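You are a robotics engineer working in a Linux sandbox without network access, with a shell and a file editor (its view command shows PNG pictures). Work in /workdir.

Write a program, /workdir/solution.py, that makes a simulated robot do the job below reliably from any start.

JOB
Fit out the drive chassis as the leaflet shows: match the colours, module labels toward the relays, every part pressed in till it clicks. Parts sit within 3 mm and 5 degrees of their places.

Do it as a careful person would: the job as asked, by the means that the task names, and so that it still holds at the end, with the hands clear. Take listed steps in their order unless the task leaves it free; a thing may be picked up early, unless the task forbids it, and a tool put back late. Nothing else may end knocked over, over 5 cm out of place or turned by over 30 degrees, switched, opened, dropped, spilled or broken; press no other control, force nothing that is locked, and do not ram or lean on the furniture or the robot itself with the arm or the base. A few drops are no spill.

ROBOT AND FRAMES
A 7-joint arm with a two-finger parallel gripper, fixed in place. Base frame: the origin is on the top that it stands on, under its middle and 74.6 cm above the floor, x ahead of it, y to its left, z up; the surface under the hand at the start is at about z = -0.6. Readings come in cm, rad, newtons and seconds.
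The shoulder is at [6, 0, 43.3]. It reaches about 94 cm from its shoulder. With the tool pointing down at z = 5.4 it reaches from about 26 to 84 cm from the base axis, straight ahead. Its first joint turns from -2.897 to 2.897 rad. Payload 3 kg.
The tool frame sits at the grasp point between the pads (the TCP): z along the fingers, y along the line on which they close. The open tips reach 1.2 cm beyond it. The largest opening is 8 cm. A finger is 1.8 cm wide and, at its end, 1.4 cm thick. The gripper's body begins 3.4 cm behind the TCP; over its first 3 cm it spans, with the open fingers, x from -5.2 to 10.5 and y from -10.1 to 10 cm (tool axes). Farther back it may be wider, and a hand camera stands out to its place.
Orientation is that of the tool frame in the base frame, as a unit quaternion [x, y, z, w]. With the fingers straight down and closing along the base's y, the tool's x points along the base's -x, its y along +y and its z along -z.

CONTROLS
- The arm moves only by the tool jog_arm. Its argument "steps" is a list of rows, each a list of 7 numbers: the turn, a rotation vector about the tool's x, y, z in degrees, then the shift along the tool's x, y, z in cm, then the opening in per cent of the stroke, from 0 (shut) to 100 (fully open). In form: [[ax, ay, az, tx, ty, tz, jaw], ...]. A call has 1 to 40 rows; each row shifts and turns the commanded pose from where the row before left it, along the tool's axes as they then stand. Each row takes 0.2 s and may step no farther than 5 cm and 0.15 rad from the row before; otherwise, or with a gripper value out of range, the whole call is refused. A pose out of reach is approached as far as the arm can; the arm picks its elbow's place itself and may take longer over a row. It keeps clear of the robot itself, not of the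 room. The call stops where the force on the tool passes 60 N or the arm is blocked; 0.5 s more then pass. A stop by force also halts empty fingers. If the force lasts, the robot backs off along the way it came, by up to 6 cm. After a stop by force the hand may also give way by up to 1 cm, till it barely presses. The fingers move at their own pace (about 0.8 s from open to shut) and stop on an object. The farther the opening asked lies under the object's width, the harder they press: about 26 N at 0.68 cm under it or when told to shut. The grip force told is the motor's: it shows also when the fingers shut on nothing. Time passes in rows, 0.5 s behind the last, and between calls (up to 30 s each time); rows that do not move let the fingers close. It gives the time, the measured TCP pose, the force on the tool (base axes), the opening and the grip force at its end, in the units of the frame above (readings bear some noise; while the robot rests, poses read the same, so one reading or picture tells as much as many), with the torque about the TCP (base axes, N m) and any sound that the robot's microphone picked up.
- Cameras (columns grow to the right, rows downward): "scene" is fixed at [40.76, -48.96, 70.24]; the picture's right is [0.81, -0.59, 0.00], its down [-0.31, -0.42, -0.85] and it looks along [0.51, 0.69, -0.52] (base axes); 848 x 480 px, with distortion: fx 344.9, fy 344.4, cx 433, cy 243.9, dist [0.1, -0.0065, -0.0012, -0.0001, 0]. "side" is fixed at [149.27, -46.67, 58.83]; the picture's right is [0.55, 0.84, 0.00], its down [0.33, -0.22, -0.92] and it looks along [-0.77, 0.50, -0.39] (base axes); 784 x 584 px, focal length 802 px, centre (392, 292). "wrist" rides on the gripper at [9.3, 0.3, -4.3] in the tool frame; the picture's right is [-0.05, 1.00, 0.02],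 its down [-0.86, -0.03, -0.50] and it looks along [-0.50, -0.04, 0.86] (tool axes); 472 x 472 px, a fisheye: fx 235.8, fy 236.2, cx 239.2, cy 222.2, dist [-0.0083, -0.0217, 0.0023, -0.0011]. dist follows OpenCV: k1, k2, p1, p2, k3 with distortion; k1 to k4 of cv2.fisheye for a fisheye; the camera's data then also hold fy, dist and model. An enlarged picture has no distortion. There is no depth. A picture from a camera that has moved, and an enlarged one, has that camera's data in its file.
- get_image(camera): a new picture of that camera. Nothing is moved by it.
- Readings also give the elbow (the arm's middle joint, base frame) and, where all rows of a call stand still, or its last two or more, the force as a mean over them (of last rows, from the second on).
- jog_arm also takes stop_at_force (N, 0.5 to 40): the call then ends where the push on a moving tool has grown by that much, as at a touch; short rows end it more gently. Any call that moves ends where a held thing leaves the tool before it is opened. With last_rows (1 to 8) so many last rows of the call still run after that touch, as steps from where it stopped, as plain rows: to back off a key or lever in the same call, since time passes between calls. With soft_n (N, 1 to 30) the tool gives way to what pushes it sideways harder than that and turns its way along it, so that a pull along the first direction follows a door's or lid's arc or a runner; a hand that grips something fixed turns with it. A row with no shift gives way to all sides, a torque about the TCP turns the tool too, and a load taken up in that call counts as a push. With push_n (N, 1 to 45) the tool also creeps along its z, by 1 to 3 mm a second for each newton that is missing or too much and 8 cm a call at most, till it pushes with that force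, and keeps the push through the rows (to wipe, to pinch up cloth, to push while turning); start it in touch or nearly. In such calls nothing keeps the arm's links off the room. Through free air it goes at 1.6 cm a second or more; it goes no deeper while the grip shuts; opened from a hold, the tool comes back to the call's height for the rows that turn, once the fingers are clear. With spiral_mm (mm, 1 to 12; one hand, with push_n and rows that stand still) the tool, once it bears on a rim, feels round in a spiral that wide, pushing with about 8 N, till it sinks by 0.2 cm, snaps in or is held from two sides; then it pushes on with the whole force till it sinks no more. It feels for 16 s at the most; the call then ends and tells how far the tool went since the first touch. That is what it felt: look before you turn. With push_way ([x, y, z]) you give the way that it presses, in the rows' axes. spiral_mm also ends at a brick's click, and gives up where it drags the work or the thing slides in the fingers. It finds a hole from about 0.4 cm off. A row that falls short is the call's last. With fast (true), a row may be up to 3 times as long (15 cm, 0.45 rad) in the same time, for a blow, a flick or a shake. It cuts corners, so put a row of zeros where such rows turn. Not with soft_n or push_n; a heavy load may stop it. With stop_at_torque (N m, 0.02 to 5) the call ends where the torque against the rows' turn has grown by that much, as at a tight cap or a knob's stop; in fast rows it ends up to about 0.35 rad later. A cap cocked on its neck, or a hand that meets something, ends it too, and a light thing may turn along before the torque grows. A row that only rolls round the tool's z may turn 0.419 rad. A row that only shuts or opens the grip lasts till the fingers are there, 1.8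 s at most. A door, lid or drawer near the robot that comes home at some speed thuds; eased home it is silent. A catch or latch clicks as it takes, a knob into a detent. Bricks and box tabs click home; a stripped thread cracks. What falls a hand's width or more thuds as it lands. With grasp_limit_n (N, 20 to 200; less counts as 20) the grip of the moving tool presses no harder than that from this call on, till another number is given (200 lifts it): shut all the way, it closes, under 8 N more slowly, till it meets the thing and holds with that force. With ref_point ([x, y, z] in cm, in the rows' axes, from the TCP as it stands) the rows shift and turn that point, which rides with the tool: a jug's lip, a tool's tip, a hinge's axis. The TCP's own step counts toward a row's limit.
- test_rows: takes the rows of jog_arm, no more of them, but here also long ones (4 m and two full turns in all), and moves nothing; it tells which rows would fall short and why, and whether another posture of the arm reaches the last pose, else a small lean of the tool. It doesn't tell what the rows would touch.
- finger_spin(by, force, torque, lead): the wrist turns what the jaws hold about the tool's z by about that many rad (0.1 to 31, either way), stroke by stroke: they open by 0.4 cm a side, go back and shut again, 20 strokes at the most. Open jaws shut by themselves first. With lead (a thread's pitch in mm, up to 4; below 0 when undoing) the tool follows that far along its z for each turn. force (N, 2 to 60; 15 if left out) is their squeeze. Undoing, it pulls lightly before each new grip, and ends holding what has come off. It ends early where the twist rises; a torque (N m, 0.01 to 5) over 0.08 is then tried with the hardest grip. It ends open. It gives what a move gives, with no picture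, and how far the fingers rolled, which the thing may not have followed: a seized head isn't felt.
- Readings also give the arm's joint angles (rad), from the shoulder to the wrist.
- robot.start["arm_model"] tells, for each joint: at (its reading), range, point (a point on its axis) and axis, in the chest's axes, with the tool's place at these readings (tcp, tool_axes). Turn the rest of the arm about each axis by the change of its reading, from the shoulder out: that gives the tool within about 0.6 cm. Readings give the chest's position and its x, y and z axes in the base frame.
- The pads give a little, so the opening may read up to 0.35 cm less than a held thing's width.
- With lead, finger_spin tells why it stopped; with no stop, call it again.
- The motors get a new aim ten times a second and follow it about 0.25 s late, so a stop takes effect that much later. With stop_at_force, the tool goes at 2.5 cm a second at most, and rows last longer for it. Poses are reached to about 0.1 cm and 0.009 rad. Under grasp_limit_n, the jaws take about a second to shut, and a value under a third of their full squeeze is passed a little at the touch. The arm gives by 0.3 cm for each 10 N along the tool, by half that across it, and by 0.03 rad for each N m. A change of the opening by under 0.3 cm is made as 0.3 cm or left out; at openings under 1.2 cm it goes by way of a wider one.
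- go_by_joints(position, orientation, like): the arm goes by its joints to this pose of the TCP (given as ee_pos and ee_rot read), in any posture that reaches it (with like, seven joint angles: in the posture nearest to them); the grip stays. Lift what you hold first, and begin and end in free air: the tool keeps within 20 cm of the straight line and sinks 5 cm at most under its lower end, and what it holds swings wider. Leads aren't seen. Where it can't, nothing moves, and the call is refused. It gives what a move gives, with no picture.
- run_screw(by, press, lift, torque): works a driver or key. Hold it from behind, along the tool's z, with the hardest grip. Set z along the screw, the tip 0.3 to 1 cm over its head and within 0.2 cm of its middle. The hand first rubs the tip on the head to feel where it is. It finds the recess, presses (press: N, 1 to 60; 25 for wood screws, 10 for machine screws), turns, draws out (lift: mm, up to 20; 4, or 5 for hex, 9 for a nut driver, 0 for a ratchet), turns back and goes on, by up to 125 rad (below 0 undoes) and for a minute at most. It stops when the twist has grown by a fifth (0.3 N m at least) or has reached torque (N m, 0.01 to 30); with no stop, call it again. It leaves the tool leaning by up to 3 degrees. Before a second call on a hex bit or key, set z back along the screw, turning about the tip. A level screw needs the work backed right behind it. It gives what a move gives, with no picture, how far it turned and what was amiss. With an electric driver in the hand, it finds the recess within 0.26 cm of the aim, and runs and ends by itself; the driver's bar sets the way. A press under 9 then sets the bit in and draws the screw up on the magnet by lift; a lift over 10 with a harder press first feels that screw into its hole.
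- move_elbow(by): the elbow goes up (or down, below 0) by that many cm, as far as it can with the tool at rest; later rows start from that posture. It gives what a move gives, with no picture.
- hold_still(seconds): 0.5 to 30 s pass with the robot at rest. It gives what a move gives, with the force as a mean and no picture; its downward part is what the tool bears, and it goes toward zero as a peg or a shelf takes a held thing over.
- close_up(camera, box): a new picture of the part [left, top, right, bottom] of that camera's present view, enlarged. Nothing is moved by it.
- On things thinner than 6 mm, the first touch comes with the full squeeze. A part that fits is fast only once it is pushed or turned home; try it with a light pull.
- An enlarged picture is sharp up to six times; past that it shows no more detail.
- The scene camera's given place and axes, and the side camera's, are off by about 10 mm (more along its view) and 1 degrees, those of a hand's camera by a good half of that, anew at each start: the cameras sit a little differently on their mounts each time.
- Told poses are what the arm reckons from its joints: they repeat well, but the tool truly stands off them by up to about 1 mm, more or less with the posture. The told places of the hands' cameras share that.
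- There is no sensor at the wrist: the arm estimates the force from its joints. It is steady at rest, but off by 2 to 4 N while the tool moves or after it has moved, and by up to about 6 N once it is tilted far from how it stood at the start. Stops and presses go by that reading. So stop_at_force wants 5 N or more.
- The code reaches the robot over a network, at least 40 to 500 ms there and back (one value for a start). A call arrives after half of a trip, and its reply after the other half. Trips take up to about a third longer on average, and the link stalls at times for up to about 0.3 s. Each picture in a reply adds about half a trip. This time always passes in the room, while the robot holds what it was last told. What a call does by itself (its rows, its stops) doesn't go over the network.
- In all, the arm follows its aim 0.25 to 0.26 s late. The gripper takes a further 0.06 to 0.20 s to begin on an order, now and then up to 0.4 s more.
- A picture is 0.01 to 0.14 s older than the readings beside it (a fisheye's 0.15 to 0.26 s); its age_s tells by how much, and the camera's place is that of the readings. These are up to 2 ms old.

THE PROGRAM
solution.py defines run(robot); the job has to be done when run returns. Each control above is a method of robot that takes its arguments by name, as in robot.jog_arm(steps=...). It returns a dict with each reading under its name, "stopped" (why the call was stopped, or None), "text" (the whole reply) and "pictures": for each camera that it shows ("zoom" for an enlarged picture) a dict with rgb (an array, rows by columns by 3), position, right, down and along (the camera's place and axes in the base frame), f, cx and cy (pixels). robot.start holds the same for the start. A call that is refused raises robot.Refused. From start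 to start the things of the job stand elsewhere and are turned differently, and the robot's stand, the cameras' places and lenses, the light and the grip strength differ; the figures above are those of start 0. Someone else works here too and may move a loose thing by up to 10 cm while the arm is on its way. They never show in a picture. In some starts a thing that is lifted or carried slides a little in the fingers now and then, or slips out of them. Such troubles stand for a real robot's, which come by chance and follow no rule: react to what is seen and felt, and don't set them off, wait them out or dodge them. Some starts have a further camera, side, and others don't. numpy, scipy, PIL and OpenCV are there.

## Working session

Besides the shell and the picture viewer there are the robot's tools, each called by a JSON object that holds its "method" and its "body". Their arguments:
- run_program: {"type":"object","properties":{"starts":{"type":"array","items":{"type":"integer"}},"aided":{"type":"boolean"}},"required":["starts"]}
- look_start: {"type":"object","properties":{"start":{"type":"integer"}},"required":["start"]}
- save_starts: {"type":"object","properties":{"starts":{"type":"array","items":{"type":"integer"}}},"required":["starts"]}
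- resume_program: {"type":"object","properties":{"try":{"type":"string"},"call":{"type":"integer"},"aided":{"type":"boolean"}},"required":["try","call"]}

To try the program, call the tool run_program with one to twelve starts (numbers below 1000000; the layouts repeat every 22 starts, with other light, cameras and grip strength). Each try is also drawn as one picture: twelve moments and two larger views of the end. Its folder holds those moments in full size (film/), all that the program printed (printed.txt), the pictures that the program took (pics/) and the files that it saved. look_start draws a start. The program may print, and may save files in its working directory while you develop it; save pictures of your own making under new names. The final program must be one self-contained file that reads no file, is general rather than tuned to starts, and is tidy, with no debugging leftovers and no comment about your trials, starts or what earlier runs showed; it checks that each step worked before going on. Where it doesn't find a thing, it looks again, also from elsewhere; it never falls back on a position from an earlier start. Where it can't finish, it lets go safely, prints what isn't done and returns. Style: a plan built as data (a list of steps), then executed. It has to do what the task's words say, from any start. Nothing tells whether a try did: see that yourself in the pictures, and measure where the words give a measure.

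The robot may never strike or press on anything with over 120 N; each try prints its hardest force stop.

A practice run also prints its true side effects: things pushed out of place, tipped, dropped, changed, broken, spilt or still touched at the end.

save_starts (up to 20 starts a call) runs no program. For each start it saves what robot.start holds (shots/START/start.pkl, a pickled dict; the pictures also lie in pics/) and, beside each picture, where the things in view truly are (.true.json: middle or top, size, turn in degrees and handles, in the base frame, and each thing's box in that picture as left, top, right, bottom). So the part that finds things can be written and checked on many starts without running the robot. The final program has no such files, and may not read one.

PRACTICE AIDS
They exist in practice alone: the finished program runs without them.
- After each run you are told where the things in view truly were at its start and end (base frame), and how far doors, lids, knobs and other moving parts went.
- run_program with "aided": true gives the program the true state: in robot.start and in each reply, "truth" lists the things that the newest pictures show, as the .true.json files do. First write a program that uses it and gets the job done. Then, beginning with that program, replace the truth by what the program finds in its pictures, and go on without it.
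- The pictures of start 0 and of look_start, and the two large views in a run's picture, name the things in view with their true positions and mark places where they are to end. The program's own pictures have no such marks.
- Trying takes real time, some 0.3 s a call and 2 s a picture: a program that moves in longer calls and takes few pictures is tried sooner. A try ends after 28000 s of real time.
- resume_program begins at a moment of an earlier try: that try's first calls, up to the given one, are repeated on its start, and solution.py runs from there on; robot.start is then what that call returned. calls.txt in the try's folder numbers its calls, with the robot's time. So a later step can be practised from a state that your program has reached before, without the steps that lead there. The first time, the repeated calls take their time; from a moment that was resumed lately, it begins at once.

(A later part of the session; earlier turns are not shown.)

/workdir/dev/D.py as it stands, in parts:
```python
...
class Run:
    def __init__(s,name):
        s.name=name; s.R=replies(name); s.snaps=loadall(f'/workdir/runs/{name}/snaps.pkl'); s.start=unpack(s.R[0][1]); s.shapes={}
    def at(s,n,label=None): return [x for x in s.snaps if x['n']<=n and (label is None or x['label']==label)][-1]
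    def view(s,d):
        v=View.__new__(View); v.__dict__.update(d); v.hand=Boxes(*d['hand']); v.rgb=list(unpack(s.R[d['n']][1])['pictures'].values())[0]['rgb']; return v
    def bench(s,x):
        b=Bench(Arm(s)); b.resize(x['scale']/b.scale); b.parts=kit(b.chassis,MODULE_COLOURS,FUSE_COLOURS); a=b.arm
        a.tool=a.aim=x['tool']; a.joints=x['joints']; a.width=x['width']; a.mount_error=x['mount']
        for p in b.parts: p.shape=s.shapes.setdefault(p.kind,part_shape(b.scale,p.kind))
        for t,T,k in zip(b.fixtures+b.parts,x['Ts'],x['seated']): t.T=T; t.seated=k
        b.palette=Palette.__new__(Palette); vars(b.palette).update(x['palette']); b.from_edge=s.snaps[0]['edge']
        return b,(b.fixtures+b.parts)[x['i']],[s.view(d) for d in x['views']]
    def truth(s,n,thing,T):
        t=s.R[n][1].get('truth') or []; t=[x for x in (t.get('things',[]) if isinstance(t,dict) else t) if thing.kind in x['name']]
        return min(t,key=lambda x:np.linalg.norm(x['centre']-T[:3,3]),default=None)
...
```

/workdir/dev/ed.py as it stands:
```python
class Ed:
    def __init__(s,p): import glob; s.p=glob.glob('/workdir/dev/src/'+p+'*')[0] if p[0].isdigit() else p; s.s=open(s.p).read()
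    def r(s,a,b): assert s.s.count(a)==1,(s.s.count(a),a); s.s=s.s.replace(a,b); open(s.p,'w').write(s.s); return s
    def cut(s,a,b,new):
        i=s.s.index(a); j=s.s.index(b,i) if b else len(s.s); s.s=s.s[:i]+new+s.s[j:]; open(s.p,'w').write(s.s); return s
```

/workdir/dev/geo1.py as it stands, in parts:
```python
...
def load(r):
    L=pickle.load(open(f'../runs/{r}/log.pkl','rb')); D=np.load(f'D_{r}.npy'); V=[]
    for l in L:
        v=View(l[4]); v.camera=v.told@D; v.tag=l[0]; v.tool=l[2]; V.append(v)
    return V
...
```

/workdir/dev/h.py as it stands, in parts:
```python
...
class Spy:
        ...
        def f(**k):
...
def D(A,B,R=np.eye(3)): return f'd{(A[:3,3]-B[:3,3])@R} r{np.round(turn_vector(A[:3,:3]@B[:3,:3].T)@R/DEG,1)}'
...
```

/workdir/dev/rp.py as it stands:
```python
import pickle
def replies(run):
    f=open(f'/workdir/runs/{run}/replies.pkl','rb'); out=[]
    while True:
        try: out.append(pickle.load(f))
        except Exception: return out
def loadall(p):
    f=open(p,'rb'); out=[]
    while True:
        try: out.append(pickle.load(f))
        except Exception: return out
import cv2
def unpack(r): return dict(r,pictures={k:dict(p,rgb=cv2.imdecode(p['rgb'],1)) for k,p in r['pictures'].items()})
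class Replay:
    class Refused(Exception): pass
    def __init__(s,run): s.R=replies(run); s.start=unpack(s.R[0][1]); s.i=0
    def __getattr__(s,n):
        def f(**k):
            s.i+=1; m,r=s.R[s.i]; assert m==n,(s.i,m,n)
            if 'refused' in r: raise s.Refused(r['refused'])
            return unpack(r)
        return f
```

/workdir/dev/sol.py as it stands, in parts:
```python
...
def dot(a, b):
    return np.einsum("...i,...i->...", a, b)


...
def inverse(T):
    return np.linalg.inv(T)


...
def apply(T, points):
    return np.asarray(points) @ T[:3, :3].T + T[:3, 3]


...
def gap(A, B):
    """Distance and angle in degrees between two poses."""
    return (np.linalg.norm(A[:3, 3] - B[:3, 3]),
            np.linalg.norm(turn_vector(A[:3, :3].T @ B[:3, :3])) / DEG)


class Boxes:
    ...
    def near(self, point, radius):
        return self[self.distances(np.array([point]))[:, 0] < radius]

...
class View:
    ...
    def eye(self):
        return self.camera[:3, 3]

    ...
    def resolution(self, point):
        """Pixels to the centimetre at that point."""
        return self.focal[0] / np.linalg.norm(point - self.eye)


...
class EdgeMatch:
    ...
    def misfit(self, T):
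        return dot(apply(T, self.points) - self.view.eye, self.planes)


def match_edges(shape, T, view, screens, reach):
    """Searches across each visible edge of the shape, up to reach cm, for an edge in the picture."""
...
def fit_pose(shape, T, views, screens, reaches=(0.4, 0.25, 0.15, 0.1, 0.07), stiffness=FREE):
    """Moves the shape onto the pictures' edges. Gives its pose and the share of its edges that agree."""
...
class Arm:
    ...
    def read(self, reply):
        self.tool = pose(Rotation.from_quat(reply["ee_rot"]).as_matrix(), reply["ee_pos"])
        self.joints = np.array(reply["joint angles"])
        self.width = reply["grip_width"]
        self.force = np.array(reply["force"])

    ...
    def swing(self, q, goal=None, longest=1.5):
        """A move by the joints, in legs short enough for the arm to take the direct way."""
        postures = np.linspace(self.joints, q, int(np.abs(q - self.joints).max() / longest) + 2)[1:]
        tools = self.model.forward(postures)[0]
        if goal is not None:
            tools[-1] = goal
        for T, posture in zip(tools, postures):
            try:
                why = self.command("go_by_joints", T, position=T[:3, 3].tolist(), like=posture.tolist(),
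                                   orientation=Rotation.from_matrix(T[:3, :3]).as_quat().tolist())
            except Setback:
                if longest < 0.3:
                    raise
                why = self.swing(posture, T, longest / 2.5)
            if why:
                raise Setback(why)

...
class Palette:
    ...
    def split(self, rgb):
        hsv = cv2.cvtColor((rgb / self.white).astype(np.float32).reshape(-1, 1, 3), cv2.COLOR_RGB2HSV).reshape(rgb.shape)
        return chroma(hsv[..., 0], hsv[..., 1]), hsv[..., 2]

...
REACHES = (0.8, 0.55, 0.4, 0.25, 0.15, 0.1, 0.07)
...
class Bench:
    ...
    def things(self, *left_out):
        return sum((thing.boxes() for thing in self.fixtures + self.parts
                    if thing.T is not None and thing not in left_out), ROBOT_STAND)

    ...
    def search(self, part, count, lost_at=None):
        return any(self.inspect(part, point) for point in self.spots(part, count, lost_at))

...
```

View /workdir/pics/m1.png

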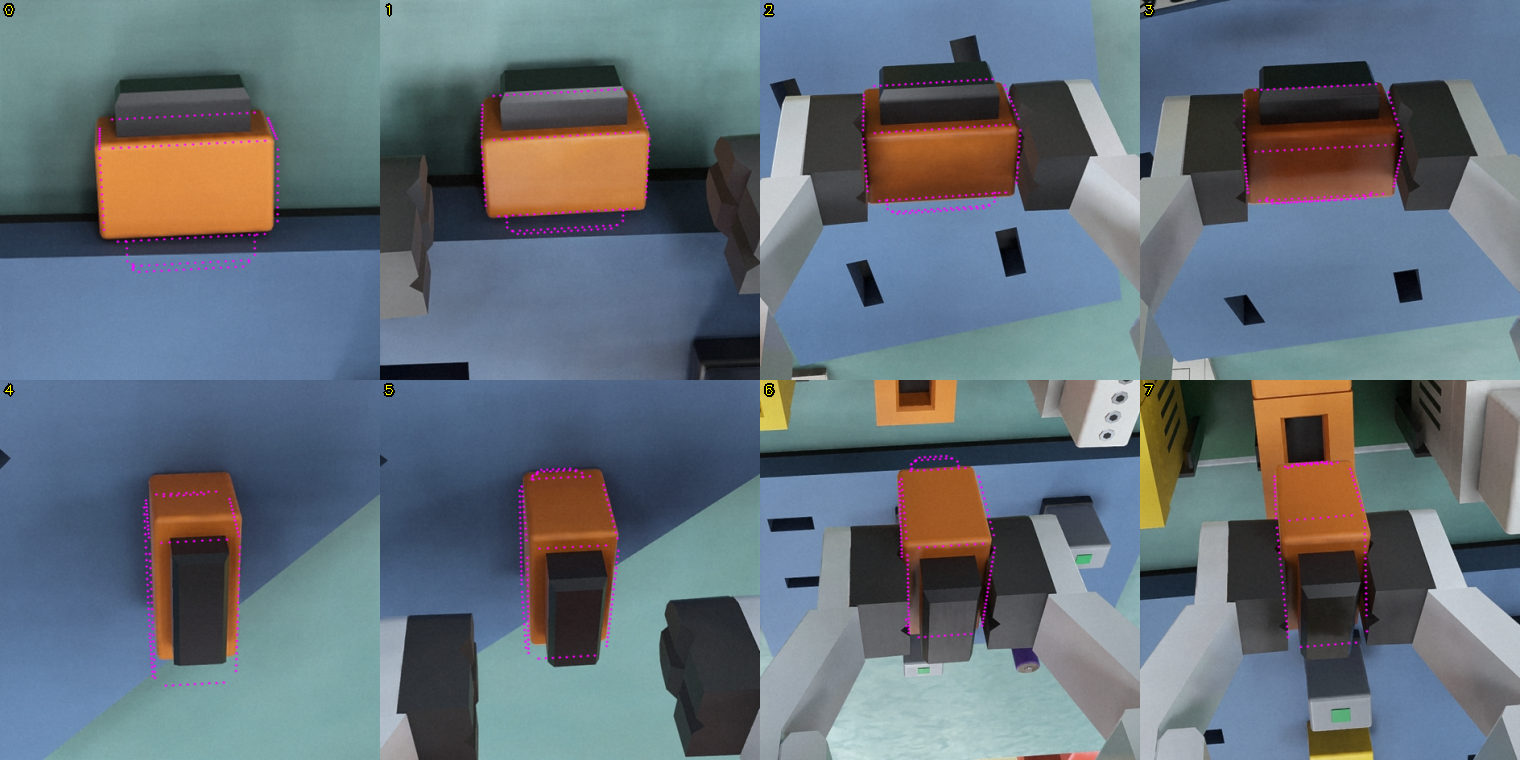

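```bash
cd /workdir/dev && export OMP_NUM_THREADS=1 OPENBLAS_NUM_THREADS=1 && cp -r src src_016
python3 - <<'E'
from ed import Ed
e=Ed('30')
e.r('''FREE = np.array([1, 1, 1, 0.3, 0.3, 0.3])
LEVEL = np.array([1e7, 1e7, 1, 0.3, 0.3, 0.3])
''','''def hinged(axis, firmness):
    """The stiffness of a fit that shifts freely, and turns freely about the axis alone."""
    stiffness = np.diag([1, 1, 1, 0.3, 0.3, 0.3])
    stiffness[:3, :3] += firmness * (np.eye(3) - np.outer(axis, axis))
    return stiffness


FREE, LEVEL = hinged(Z, 0), hinged(Z, 1e7)
''')
e.r("weighted @ J + np.diag(stiffness), weighted @ misfit + stiffness * drift","weighted @ J + stiffness, weighted @ misfit + stiffness @ drift")
e.r('''    agree = sum((m.weight * m.strength)[np.abs(m.misfit(T)) < 0.8 * reaches[-1]].sum() for m in matches)
    return T, agree / (sum(m.weight.sum() for m in matches) + 3)
''','''    return T, sum(m.agreeing(T, reaches[-1]) for m in matches) / (sum(m.weight.sum() for m in matches) + 3)


def evidence(shape, T, views, screens):
    """The shape's edges that the views show, less those that they should show and don't."""
    matches = [match_edges(shape, T, view, screens, 0.07) for view in views]
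    return sum(2 * m.agreeing(T, 0.07) - m.weight.sum() for m in matches)
''')
e.r('''        return dot(apply(T, self.points) - self.view.eye, self.planes)
''','''        return dot(apply(T, self.points) - self.view.eye, self.planes)

    def agreeing(self, T, reach):
        return (self.weight * self.strength)[np.abs(self.misfit(T)) < 0.8 * reach].sum()
''')
E
cat > mk.py <<'E'
from D import *
import os
os.makedirs('/workdir/dev/sets',exist_ok=True)
for nm in sys.argv[1:]:
    r=Run(nm); keep={0}
    for x in r.snaps:
        if x['label'] in('measure','sight','inspect','check_seated') and x['n']<2700: keep|={d['n'] for d in x['views']}|{x['n']}
    out=[]
    for n,(m,rep) in enumerate(r.R[:2700]):
        if n not in keep: rep={k:v for k,v in rep.items() if k not in('pictures','truth')}
        elif n:
            for p in rep['pictures'].values(): p['rgb']=cv2.imencode('.jpg',cv2.imdecode(p['rgb'],1),[cv2.IMWRITE_JPEG_QUALITY,98,cv2.IMWRITE_JPEG_SAMPLING_FACTOR,0x111111])[1].ravel()
        out.append((m,rep))
    pickle.dump((out,[x for x in r.snaps if x['n']<2700]),open(f'sets/{nm}.pkl','wb'))
E
python3 - <<'E'
from ed import Ed
Ed('/workdir/dev/D.py').r("s.name=name; s.R=replies(name); s.snaps=loadall(f'/workdir/runs/{name}/snaps.pkl');","s.name=name; s.R,s.snaps=pickle.load(open(name,'rb')) if name.endswith('.pkl') else (replies(name),loadall(f'/workdir/runs/{name}/snaps.pkl'));")
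E
df -h /workdir | tail -1; ls /workdir/runs | grep -E "^01[56]" | xargs -P2 -n8 python3 mk.py; du -sh sets; python3 - <<'E'
from D import *
r=Run('sets/016_start144.pkl'); x=r.at(795,'measure'); b,p,vs=r.bench(x); print(r.truth(795,p,x['T']))
# speed of go_by_joints
rows=[]; last=r.R[0][1]
for m,rep in r.R[1:]:
    if 'ee_pos' in rep and 'clock' in rep:
        if m=='go_by_joints' and lm in('go_by_joints',): rows.append((np.linalg.norm(np.subtract(rep['ee_pos'],last['ee_pos'])),np.abs(np.subtract(rep['joint angles'],last['joint angles'])).max(),rep['clock']-last['clock']))
        last=rep
    lm=m
rows=np.array(rows); print(rows[np.argsort(rows[:,0])][::len(rows)//14].T)
E
```

```text
/dev/vda        252G  8.1G   74G  10% /
426M	sets
{'name': 'white terminal plug', 'centre': [41.4, 34.0, 10.3], 'size': [1.6, 3.1, 2.6], 'yaw': -58.0, 'tilt': 1, 'foot_top_z': [9.0, 11.6]}
[[ 0.081  0.805  1.428  1.951  2.04   2.357  3.024  3.993  4.72   5.99   6.974 13.828 19.058 26.56  55.021]
 [ 1.152  1.033  1.187  0.041  0.042  0.414  0.494  1.007  1.04   0.133  1.076  1.077  0.82   0.934  0.899]
 [ 2.3    2.2    2.4    0.8    1.     1.3    1.5    2.1    2.2    1.     2.2    2.2    1.9    2.     3.   ]]
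```

```bash
cd /workdir/dev; ls sets | wc -l; export W=140; n=$(grep -E "truth.*module \(.*, -[0-9][0-9]\." /workdir/runs/016_start142/log.txt | head -1); echo $n; grep -E "SETBACK|PLAN teal module" /workdir/runs/016_start142/log.txt | head -12 | cut -c1-140
```

```text
16
[0] truth white power module (46.5, -31.3, 1.1) 91.0 90
[441] PLAN teal module y-29/+60 o1.6 w6.38>stand:8 tcp[0.83 0.   0.96] to[ 46.5  -39.5    2.86] 714
[458] SETBACK the held thing left the tool; the commanded pose is now the measured one
[632] SETBACK it wasn't found
[789] SETBACK it wasn't found
[957] SETBACK it wasn't found
[1122] SETBACK it wasn't found
[1281] SETBACK it wasn't found
[1445] SETBACK it wasn't found
[1609] SETBACK it wasn't found
[1629] SETBACK it has slid too far in the fingers
[1795] SETBACK stopped in row 4: the held thing left the tool; the commanded pose is now the measured one
[1822] SETBACK the held thing left the tool; the commanded pose is now the measured one
```

```bash
cd /workdir/dev && export W=140; ./lg 016_start142 452 475 | head -24; grep "truth teal power" /workdir/runs/016_start142/log.txt | tail -3; python3 - <<'E'
from D import *
r=Run('sets/016_start142.pkl')
for n in range(455,460): print(n,r.R[n][0],r.R[n][1].get('clock'),r.R[n][1].get('joint angles'),r.R[n][1].get('ee_pos'))
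E
```

```text
[452] . jog 9 8 [ 35.37 -22.22 1.93] F [-1. 2. 2.] w 8.0 0 
[453] truth teal drive module (36.4, -22.4, 1.1) -106.0 90
[453] . jog 1 [ 35.36 -22.22 1.92] F [-1. 2. 2.] w 6.38 63 
[454] truth teal drive module (36.5, -22.3, 3.1) -76.0 90
[454] . jog 6 [ 35.35 -22.16 3.91] F [ 1. 2. -3.] w 6.38 63 
[455] truth teal drive module (36.5, -22.4, 11.6) -65.0 90
[455] . jog 8 [ 35.39 -22.25 12.36] F [-1. 2. -1.] w 6.38 63 
[456] truth teal drive module (36.4, -22.4, 19.1) -102.0 90
[456] . go_ 0 [ 35.36 -22.27 19.91] F [ 0. 2. -1.] w 6.38 63 
[457] truth teal drive module (51.8, -20.3, 17.5) -26.0 77
[457] . go_ 0 [ 51.31 -21.12 18.44] F [-2. -1. -0.] w 6.38 63 
[458] truth teal drive module (43.4, -72.0, -10.5) 43.0 120
[458] . go_ 0 [ 47.24 -39.09 19.93] F [4. 3. 0.] w 0.73 0 heard: thud stopped: the held thing left the tool
[458] SETBACK the held thing left the tool; the commanded pose is now the measured one
teal module: the held thing left the tool; the commanded pose is now the measured one
[459] truth teal drive module (110.3, -193.0, -67.9) 24.0 56
[459] . hol 0 [ 47.24 -39.09 19.95] F [4. 4. 0.] w 0.0 48 heard: thud, thud
[460] truth teal drive module (151.1, -212.5, -72.0) 26.0 96
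[460] . jog 1 [ 47.24 -39.09 19.95] F [4. 4. 0.] w 0.0 48 
[460] let go at [ 46.52 -39.51 18.94] up[ 0.01 -0. 1. ] in holder [-56.41 11.03 14.48] click True
[461] truth teal drive module (151.2, -212.3, -72.9) -106.0 90
[461] . jog 6 [ 47.26 -39.13 21.95] F [ 4. 1. -2.] w 0.0 48 
[462] . jog 3 [ 47.2 -39.09 24.94] F [3. 2. 0.] w 0.0 48 
[463] . go_ 0 [ 53.11 -38.55 12.88] F [ 1. -0. 1.] w 0.0 48 
455 jog_arm 626.6 [-0.36, 0.328, -0.239, 2.644, 2.393, 0.407, -2.773] [35.39, -22.25, 12.36]
456 go_by_joints 628.1 [-0.365, 0.047, -0.194, 2.74, 2.126, 0.239, -2.482] [35.36, -22.27, 19.91]
457 go_by_joints 630.8 [-0.391, 0.396, -0.147, 2.229, 0.675, 0.833, -1.548] [51.31, -21.12, 18.44]
458 go_by_joints 633.8 [-0.384, 0.744, -0.136, 1.721, -0.761, 1.421, -0.618] [47.24, -39.09, 19.93]
459 hold_still 634.9 [-0.384, 0.744, -0.136, 1.721, -0.759, 1.421, -0.618] [47.24, -39.09, 19.95]
```

```bash
cd /workdir/dev; cat > a2.py <<'E'
import re,glob,numpy as np
np.set_printoptions(precision=2,suppress=True,linewidth=220)
rows={}
for d in sorted(glob.glob('/workdir/runs/01[56]*')):
    seq=[]
    for l in open(d+'/log.txt'):
        if 'PLAN' in l: name=[k for k in('module','plug','relay','fuse','battery') if k in l.split('PLAN ')[1]][0]; seat='seat' in l
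        m=re.search(r'\. jog (\d+) (7 )?\[(.*?)\] F \[(.*?)\] w (\S+) (\d+)(.*)',l)
        if m:
            if m[2]: seq=[]
            seq.append((float(m[3].split()[2]),float(m[4].split()[2]),float(m[6]),'snap' in m[7] or 'click' in m[7],m[7]))
        if '  push True' in l and seat:
            s=np.array([q[:4] for q in seq]); i=s[:,3].argmax()
            if 'True False' in l: print('noclick',d[-3:],name,l[:7],s[:,:2].T); continue
            if i: rows.setdefault(name,[]).append((s[i-1,1],s[0,0]-s[-1,0],s[i-1,0]-s[-1,0]))
            else: rows.setdefault(name,[]).append((0,np.nan,np.nan))
            if i and s[i-1,1]>27: print(d[-3:],name,'grip',s[0,2],'F',s[max(0,i-4):i+2,1],'z',s[max(0,i-4):i+2,0]-s[-1,0],seq[i][4][12:75])
for k,v in rows.items(): v=np.array(v); print(k,len(v),'F',np.percentile(v[:,0],(0,50,90,100)),'touch',np.nanpercentile(v[:,1],(0,50,100)),'before click',np.nanpercentile(v[:,2],(0,10,50,100)))
E
python3 a2.py
```

```text
111 module grip 23.0 F [22. 27. 29. 32. 25. 30.] z [0.45 0.45 0.44 0.42 0.01 0.01] 
111 module grip 23.0 F [23. 26. 29. 31. 23. 28.] z [0.42 0.41 0.41 0.39 0.02 0.01] 
111 module grip 23.0 F [22. 26. 28. 33. 22. 29.] z [0.39 0.39 0.38 0.38 0.03 0.01] 
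111 plug grip 23.0 F [26. 27. 30. 34. 30. 32.] z [ 0.48  0.37  0.36  0.35 -0.01 -0.01] 
111 plug grip 23.0 F [29. 31. 32. 36. 28. 33.] z [ 0.51  0.5   0.41  0.4  -0.01 -0.01] 
111 plug grip 23.0 F [25. 29. 30. 33. 29. 33.] z [0.44 0.44 0.39 0.39 0.   0.  ] 
111 plug grip 24.0 F [24. 28. 29. 34. 26. 31.] z [0.47 0.41 0.41 0.39 0.   0.  ] 
111 relay grip 23.0 F [20. 23. 22. 28. 18. 24.] z [0.57 0.57 0.42 0.42 0.01 0.  ] 
111 relay grip 23.0 F [26. 29. 30. 32. 20. 30.] z [0.56 0.52 0.51 0.5  0.01 0.01] 
111 relay grip 23.0 F [25. 26. 29. 29. 24. 29.] z [0.56 0.51 0.51 0.31 0.01 0.  ] 
111 battery grip 23.0 F [26. 28. 30. 32. 26. 29.] z [0.48 0.47 0.44 0.43 0.   0.  ] 
116 relay grip 68.0 F [31. 33. 35. 38. 32. 38.] z [0.47 0.41 0.4  0.39 0.01 0.  ] 
116 relay grip 68.0 F [24. 26. 29. 31. 28. 32.] z [0.44 0.43 0.38 0.38 0.01 0.01] 
116 relay grip 68.0 F [27. 31. 32. 36. 30. 34.] z [0.44 0.41 0.37 0.36 0.01 0.  ] 
117 relay grip 24.0 F [27. 28. 30. 32. 27. 31.] z [0.5  0.42 0.4  0.4  0.   0.  ] 
117 fuse grip 24.0 F [26. 27. 30. 33. 24. 30.] z [0.59 0.59 0.56 0.54 0.01 0.  ] 
119 module grip 34.0 F [24. 26. 32. 32. 25. 30.] z [0.45 0.44 0.44 0.43 0.01 0.  ] 
119 relay grip 34.0 F [19. 19. 22. 28. 17. 21.] z [0.51 0.43 0.43 0.43 0.01 0.  ] 
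132 module grip 44.0 F [20. 25. 27. 29. 20. 30.] z [0.56 0.49 0.45 0.45 0.01 0.  ] 
132 module grip 44.0 F [20. 24. 25. 28. 22. 27.] z [0.46 0.46 0.45 0.45 0.05 0.01] 
132 module grip 44.0 F [19. 22. 25. 30. 22. 27.] z [0.44 0.43 0.43 0.42 0.04 0.01] 
132 plug grip 44.0 F [30. 29. 34. 37. 28. 32.] z [ 0.59  0.48  0.47  0.46  0.   -0.01] 
132 plug grip 44.0 F [23. 26. 28. 30. 24. 30.] z [0.51 0.51 0.42 0.4  0.01 0.  ] 
132 plug grip 44.0 F [22. 26. 29. 34. 23. 30.] z [ 0.46  0.45  0.45  0.44 -0.01 -0.01] 
132 plug grip 44.0 F [31. 33. 28. 32. 34. 36.] z [0.51 0.5  0.2  0.2  0.09 0.01] 
132 relay grip 44.0 F [23. 26. 28. 30. 25. 30.] z [0.46 0.42 0.4  0.39 0.01 0.01] 
132 relay grip 44.0 F [27. 30. 33. 36. 29. 35.] z [0.47 0.42 0.41 0.39 0.02 0.01] 
132 battery grip 44.0 F [28. 30. 34. 41. 39. 44.] z [ 0.19  0.13  0.11  0.1  -0.01 -0.01] 
134 module grip 49.0 F [19. 24. 25. 28. 23. 26.] z [0.39 0.39 0.39 0.38 0.02 0.01] 
134 relay grip 49.0 F [27. 31. 35. 39. 32. 34.] z [0.51 0.51 0.5  0.49 0.02 0.01] 
134 relay grip 49.0 F [26. 31. 32. 38. 29. 35.] z [0.45 0.44 0.44 0.44 0.02 0.01] 
134 relay grip 49.0 F [27. 29. 32. 36. 28. 32.] z [0.49 0.48 0.48 0.47 0.02 0.01] 
134 fuse grip 49.0 F [38. 42. 44. 29. 33. 36.] z [0.77 0.77 0.77 0.75 0.01 0.  ] 
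135 plug grip 47.0 F [24. 28. 28. 34. 15. 28.] z [0.58 0.57 0.45 0.44 0.   0.  ] 
135 plug grip 47.0 F [22. 28. 30. 29.  0.  5.] z [0.52 0.51 0.51 0.31 0.   0.  ]  stopped in row 1: the force on the tool passed its limit at 60
135 plug grip 47.0 F [21. 25. 27. 30. -2.  3.] z [0.5  0.5  0.38 0.38 0.   0.  ]  stopped in row 1: the force on the tool passed its limit at 86
136 plug grip 68.0 F [26. 26. 27. 32. 25. 28.] z [0.65 0.53 0.43 0.42 0.   0.  ] 
136 plug grip 68.0 F [29. 31. 32. 36. 27. 33.] z [0.58 0.55 0.45 0.44 0.   0.  ] 
136 plug grip 67.0 F [21. 24. 25. 28. 20. 25.] z [0.57 0.57 0.49 0.48 0.   0.  ] 
136 plug grip 68.0 F [26. 29. 29. 32. 26. 30.] z [0.59 0.49 0.44 0.44 0.   0.  ] 
136 relay grip 68.0 F [26. 28. 32. 29. 24. 28.] z [0.55 0.55 0.54 0.39 0.01 0.  ] 
137 relay grip 52.0 F [27. 29. 30. 33. 27. 32.] z [0.44 0.44 0.41 0.41 0.01 0.  ] 
140 relay grip 50.0 F [31. 34. 33. 37. 33. 35.] z [0.45 0.44 0.35 0.35 0.01 0.01] 
140 relay grip 50.0 F [32. 33. 37. 39. 34. 40.] z [0.39 0.38 0.38 0.37 0.01 0.  ] 
140 relay grip 50.0 F [26. 30. 30. 34. 27. 34.] z [ 0.45  0.37  0.36  0.36  0.   -0.01] 
140 fuse grip 50.0 F [26. 31. 33. 34. 24. 30.] z [0.64 0.63 0.62 0.61 0.01 0.  ] 
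142 module grip 63.0 F [22. 24. 28. 28. 23. 27.] z [0.52 0.47 0.47 0.38 0.01 0.  ] 
142 module grip 63.0 F [21. 24. 26. 31. 19. 23.] z [0.51 0.51 0.46 0.45 0.01 0.  ] 
142 module grip 63.0 F [28. 29. 32. 35. 25. 31.] z [0.57 0.48 0.47 0.47 0.   0.  ] 
142 relay grip 63.0 F [29. 28. 31. 35. 18. 31.] z [ 0.59  0.43  0.43  0.42 -0.01 -0.02] 
142 fuse grip 64.0 F [34. 34. 37. 36. 32. 37.] z [0.64 0.49 0.42 0.3  0.02 0.01] 
146 module grip 45.0 F [23. 26. 27. 30. 24. 28.] z [0.44 0.44 0.44 0.37 0.02 0.01] 
146 plug grip 44.0 F [28. 29. 34. 34.  2.  6.] z [0.47 0.36 0.36 0.35 0.   0.  ]  stopped in row 1: the force on the tool passed its limit at 75
146 fuse grip 45.0 F [22. 22. 27. 28. 16. 21.] z [0.69 0.68 0.68 0.68 0.   0.  ] 
147 module grip 53.0 F [26. 28. 30. 33. 28. 31.] z [0.53 0.52 0.46 0.45 0.02 0.01] 
147 module grip 53.0 F [24. 26. 29. 32. 26. 31.] z [0.38 0.38 0.38 0.37 0.01 0.  ] 
147 module grip 53.0 F [23. 24. 26. 31. 24. 28.] z [0.52 0.46 0.45 0.41 0.02 0.  ] 
147 relay grip 53.0 F [27. 29. 30. 32. 26. 29.] z [0.49 0.48 0.47 0.46 0.01 0.01] 
147 relay grip 53.0 F [27. 29. 34. 35. 29. 34.] z [0.46 0.46 0.44 0.44 0.01 0.01] 
151 module grip 45.0 F [36. 39. 42. 43.  5. 10.] z [0.58 0.57 0.56 0.55 0.   0.  ]  stopped in row 1: the force on the tool passed its limit at 60
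151 plug grip 45.0 F [25. 28. 31. 34. 27. 29.] z [0.57 0.56 0.54 0.53 0.   0.  ] 
151 plug grip 45.0 F [30. 31. 36. 38. 29. 34.] z [0.56 0.47 0.47 0.46 0.   0.  ] 
151 plug grip 45.0 F [29. 30. 33. 36. 29. 34.] z [0.52 0.51 0.37 0.37 0.   0.  ] 
153 module grip 39.0 F [25. 26. 30. 33. 24. 28.] z [0.62 0.5  0.5  0.49 0.02 0.01] 
153 module grip 39.0 F [24. 28. 29. 33. 23. 27.] z [0.49 0.49 0.48 0.47 0.01 0.01] 
153 plug grip 39.0 F [21. 26. 28. 30. 24. 29.] z [0.47 0.45 0.43 0.43 0.   0.  ] 
153 relay grip 39.0 F [28. 30. 33. 36. 30. 33.] z [0.55 0.54 0.51 0.48 0.02 0.01] 
153 relay grip 39.0 F [22. 24. 27. 29. 24. 30.] z [0.45 0.43 0.42 0.4  0.   0.  ] 
153 relay grip 39.0 F [24. 26. 28. 32. 24. 29.] z [0.49 0.44 0.43 0.39 0.01 0.  ] 
153 fuse grip 40.0 F [28. 32. 33. 35. 26. 30.] z [0.77 0.75 0.7  0.54 0.02 0.01] 
153 fuse grip 40.0 F [24. 25. 29. 31. 27. 29.] z [0.47 0.46 0.45 0.44 0.   0.  ] 
module 61 F [ 1. 21. 32. 43.] touch [0.19 0.73 2.16] before click [0.12 0.17 0.35 0.55]
plug 61 F [ 0. 18. 34. 38.] touch [0.31 0.71 0.83] before click [0.18 0.25 0.39 0.53]
relay 45 F [ 7.  28.  36.6 39. ] touch [0.45 0.71 0.9 ] before click [0.11 0.16 0.37 0.5 ]
fuse 29 F [ 5.  18.  33.2 36. ] touch [0.36 0.72 1.24] before click [0.16 0.2  0.3  0.75]
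battery 15 F [ 0.  8. 30. 41.] touch [0.11 0.38 0.94] before click [0.06 0.08 0.12 0.43]
```

```bash
cd /workdir/dev && export OMP_NUM_THREADS=1 OPENBLAS_NUM_THREADS=1 && cat > a3.py <<'E'
from D import *
from multiprocessing import Pool
def err(p,T,t,tool):
    tilt=np.degrees(np.arccos(np.clip(T[2,2],-1,1))); yaw=np.degrees(np.arctan2(T[1,0],T[0,0]))
    dy=((yaw-t['yaw']+90)%180-90) if p.kind!='battery' else 0
    return [tilt-t['tilt'],dy,*((T[:3,3]-t['centre'])@tool[:3,:3])]
def one(f):
    r=Run(f); out=[]; prior=None; last=-1
    for x in r.snaps:
        if x['label']=='sight': prior=None
        if x['label']!='measure': continue
        b,p,vs=r.bench(x)
        if prior is None: prior=inverse(x['tool'])@x['T']
        E=x['tool']@prior; t=r.truth(x['n'],p,E)
        if t is None or x['T'][2,2]<.9 or t['tilt']>60: continue
        sc=b.things(p).near(E[:3,3],30); a=x['tool'][:3,1]; R=np.maximum(REACHES[3:],1.5/vs[0].resolution(E[:3,3]))
        row=[[0]+err(p,E,t,x['tool'])+[0,0]]
        for S in (FREE,hinged(a,30),hinged(a,200),hinged(0*a,30),hinged(0*a,200),hinged(0*a,3000)):
            T,s=fit_pose(p.shape,E,vs,sc,R,S); row.append([s]+err(p,T,t,x['tool'])+list(gap(T,E)))
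        out.append((f[-7:-4],x['n'],p.kind,row))
    return out
if __name__=='__main__':
    o=sum(Pool(2).map(one,sorted(glob.glob('sets/*'))),[]); pickle.dump(o,open('a3.pkl','wb'))
    A=np.array([q[3] for q in o]); K=np.array([q[2] for q in o]); still=(np.abs(A[:,0,3:6]).max(1)<.35)&(np.abs(A[:,0,1])<6)
    print(len(A),still.sum()); np.set_printoptions(precision=2)
    for k in set(K):
        m=still&(K==k); print(k,m.sum())
        for i,nm in enumerate('prior free h30 h200 s30 s200 s3000'.split()): print('  %-6s'%nm,np.percentile(A[m,i,0],(2,50)),'rms',np.sqrt((A[m,i,1:6]**2).mean(0)),'max',np.abs(A[m,i,1:6]).max(0))
E
time python3 a3.py
```

```text
743 739
fuse 129
  prior  [0. 0.] rms [1.24 0.39 0.07 0.07 0.08] max [3.93 1.26 0.18 0.22 0.31]
  free   [0.71 0.92] rms [1.18 0.98 0.07 0.07 0.07] max [6.44 3.06 0.2  0.23 0.29]
  h30    [0.71 0.91] rms [1.26 0.44 0.07 0.07 0.07] max [6.43 1.18 0.2  0.21 0.27]
  h200   [0.7  0.91] rms [1.42 0.38 0.07 0.07 0.07] max [6.43 1.24 0.2  0.22 0.28]
  s30    [0.63 0.91] rms [1.   0.44 0.07 0.07 0.07] max [3.1  1.18 0.2  0.21 0.33]
  s200   [0.63 0.9 ] rms [1.21 0.38 0.07 0.07 0.07] max [3.8  1.24 0.2  0.21 0.34]
  s3000  [0.63 0.9 ] rms [1.24 0.39 0.07 0.07 0.07] max [3.93 1.25 0.2  0.22 0.34]
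battery 33
  prior  [0. 0.] rms [1.   0.   0.07 0.06 0.11] max [2.75 0.   0.2  0.12 0.24]
  free   [0.77 0.86] rms [1.38 0.   0.09 0.07 0.1 ] max [2.83 0.   0.25 0.14 0.17]
  h30    [0.73 0.85] rms [1.25 0.   0.1  0.07 0.1 ] max [2.63 0.   0.25 0.14 0.17]
  h200   [0.72 0.83] rms [1.25 0.   0.1  0.07 0.1 ] max [2.29 0.   0.25 0.14 0.18]
  s30    [0.66 0.85] rms [0.87 0.   0.08 0.07 0.09] max [2.07 0.   0.2  0.13 0.19]
  s200   [0.65 0.85] rms [1.   0.   0.08 0.07 0.09] max [2.85 0.   0.19 0.13 0.21]
  s3000  [0.66 0.85] rms [1.   0.   0.08 0.07 0.09] max [2.76 0.   0.2  0.12 0.21]
relay 141
  prior  [0. 0.] rms [0.65 0.34 0.06 0.07 0.08] max [2.82 1.12 0.2  0.2  0.24]
  free   [0.87 0.95] rms [0.9  0.63 0.06 0.07 0.06] max [4.38 2.54 0.18 0.2  0.2 ]
  h30    [0.86 0.95] rms [0.9  0.35 0.06 0.07 0.06] max [4.42 1.16 0.19 0.2  0.19]
  h200   [0.82 0.94] rms [1.   0.33 0.06 0.07 0.06] max [5.38 1.13 0.18 0.19 0.2 ]
  s30    [0.85 0.95] rms [0.48 0.35 0.06 0.07 0.07] max [1.62 1.15 0.15 0.2  0.34]
  s200   [0.83 0.95] rms [0.6  0.33 0.06 0.07 0.07] max [2.55 1.14 0.23 0.19 0.34]
  s3000  [0.81 0.95] rms [0.65 0.34 0.06 0.07 0.07] max [2.8  1.13 0.19 0.19 0.34]
module 199
  prior  [0. 0.] rms [0.36 0.26 0.05 0.05 0.06] max [0.92 0.98 0.15 0.17 0.19]
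  free   [0.75 0.94] rms [0.45 0.27 0.05 0.05 0.06] max [1.26 0.9  0.15 0.15 0.17]
  h30    [0.75 0.94] rms [0.44 0.25 0.05 0.05 0.06] max [1.29 0.61 0.15 0.15 0.18]
  h200   [0.74 0.94] rms [0.44 0.25 0.05 0.06 0.06] max [1.29 0.93 0.15 0.15 0.18]
  s30    [0.75 0.94] rms [0.37 0.25 0.05 0.05 0.06] max [0.92 0.57 0.15 0.15 0.17]
  s200   [0.74 0.94] rms [0.35 0.25 0.05 0.06 0.06] max [0.88 0.9  0.15 0.15 0.17]
  s3000  [0.74 0.94] rms [0.36 0.25 0.05 0.06 0.06] max [0.91 0.98 0.15 0.15 0.17]
plug 237
  prior  [0. 0.] rms [0.88 0.42 0.07 0.06 0.08] max [3.88 2.05 0.27 0.19 0.27]
  free   [0.76 0.93] rms [0.92 0.75 0.07 0.06 0.06] max [5.59 2.72 0.23 0.2  0.2 ]
  h30    [0.76 0.92] rms [0.99 0.44 0.07 0.06 0.06] max [5.47 2.02 0.23 0.2  0.2 ]
  h200   [0.76 0.92] rms [1.02 0.42 0.07 0.06 0.06] max [5.46 2.04 0.23 0.2  0.19]
  s30    [0.72 0.92] rms [0.81 0.43 0.07 0.06 0.06] max [3.39 2.02 0.28 0.2  0.24]
  s200   [0.72 0.92] rms [0.87 0.42 0.07 0.06 0.06] max [3.78 2.04 0.28 0.2  0.24]
  s3000  [0.72 0.92] rms [0.88 0.42 0.07 0.06 0.06] max [3.87 2.05 0.28 0.2  0.24]
real	1m32.948s
user	2m59.807s
sys	0m0.502s
```

```bash
cd /workdir/dev && export W=120; n=$(grep -E "let go" /workdir/runs/016_start144/log.txt | awk '{print substr($1,2)+0}' | awk '$1>1750' | head -1); ./lg 016_start144 $((n-2)) $((n+6)) | head -22; ./lg 016_start144 $((n-40)) $n | grep -E "PLAN|measure" | tail -2
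```

```text
[1974] truth blue flat fuse (29.7, 66.2, 5.2) -64.0 3
[1974] . jog 14 10 [29.45 66.21 6.73] F [ 1. 1. -0.] w 1.04 59 
[1975] truth blue flat fuse (29.7, 66.1, 3.0) -64.0 3
[1975] . jog 16 7 [29.5 66.16 4.49] F [ 1. -0. -1.] w 1.04 59 stopped in row 15: touch
[1976] truth blue flat fuse (29.5, 66.7, 3.0) -64.0 9
[1976] . jog 1 [29.5 66.15 4.47] F [ 1. -0. -1.] w 2.74 0 
[1976] let go at [29.52 66.23 2.97] up[0.04 0.01 1. ] in holder [19.58 1.01 0.12] click False
[1977] truth blue flat fuse (29.4, 66.8, 5.0) -64.0 5
[1977] . jog 6 [29.5 66.2 6.53] F [ 1. 1. -1.] w 2.74 0 
[1978] truth blue flat fuse (29.3, 66.7, 9.4) -64.0 5
[1978] . jog 4 [29.45 66.09 10.91] F [-0. 1. -2.] w 2.74 0 
[1979] truth blue flat fuse (56.7, -7.2, 43.5) -97.0 25
[1979] . go_ 0 [57.18 -7.87 44.87] F [-2. -1. -1.] w 2.74 0 
[1980] truth blue flat fuse (56.7, -7.2, 43.4) -97.0 25
[1980] . hol 0 [57.2 -7.83 44.85] F [-2. -1. -1.] w 2.74 0 
[1955] measure 0.91 d[ 0.02 -0.03 0.02] r[ 0.1 0. -0.5] [41.23 50.94 5.21] up[ 0.01 -0. 1. ]
```

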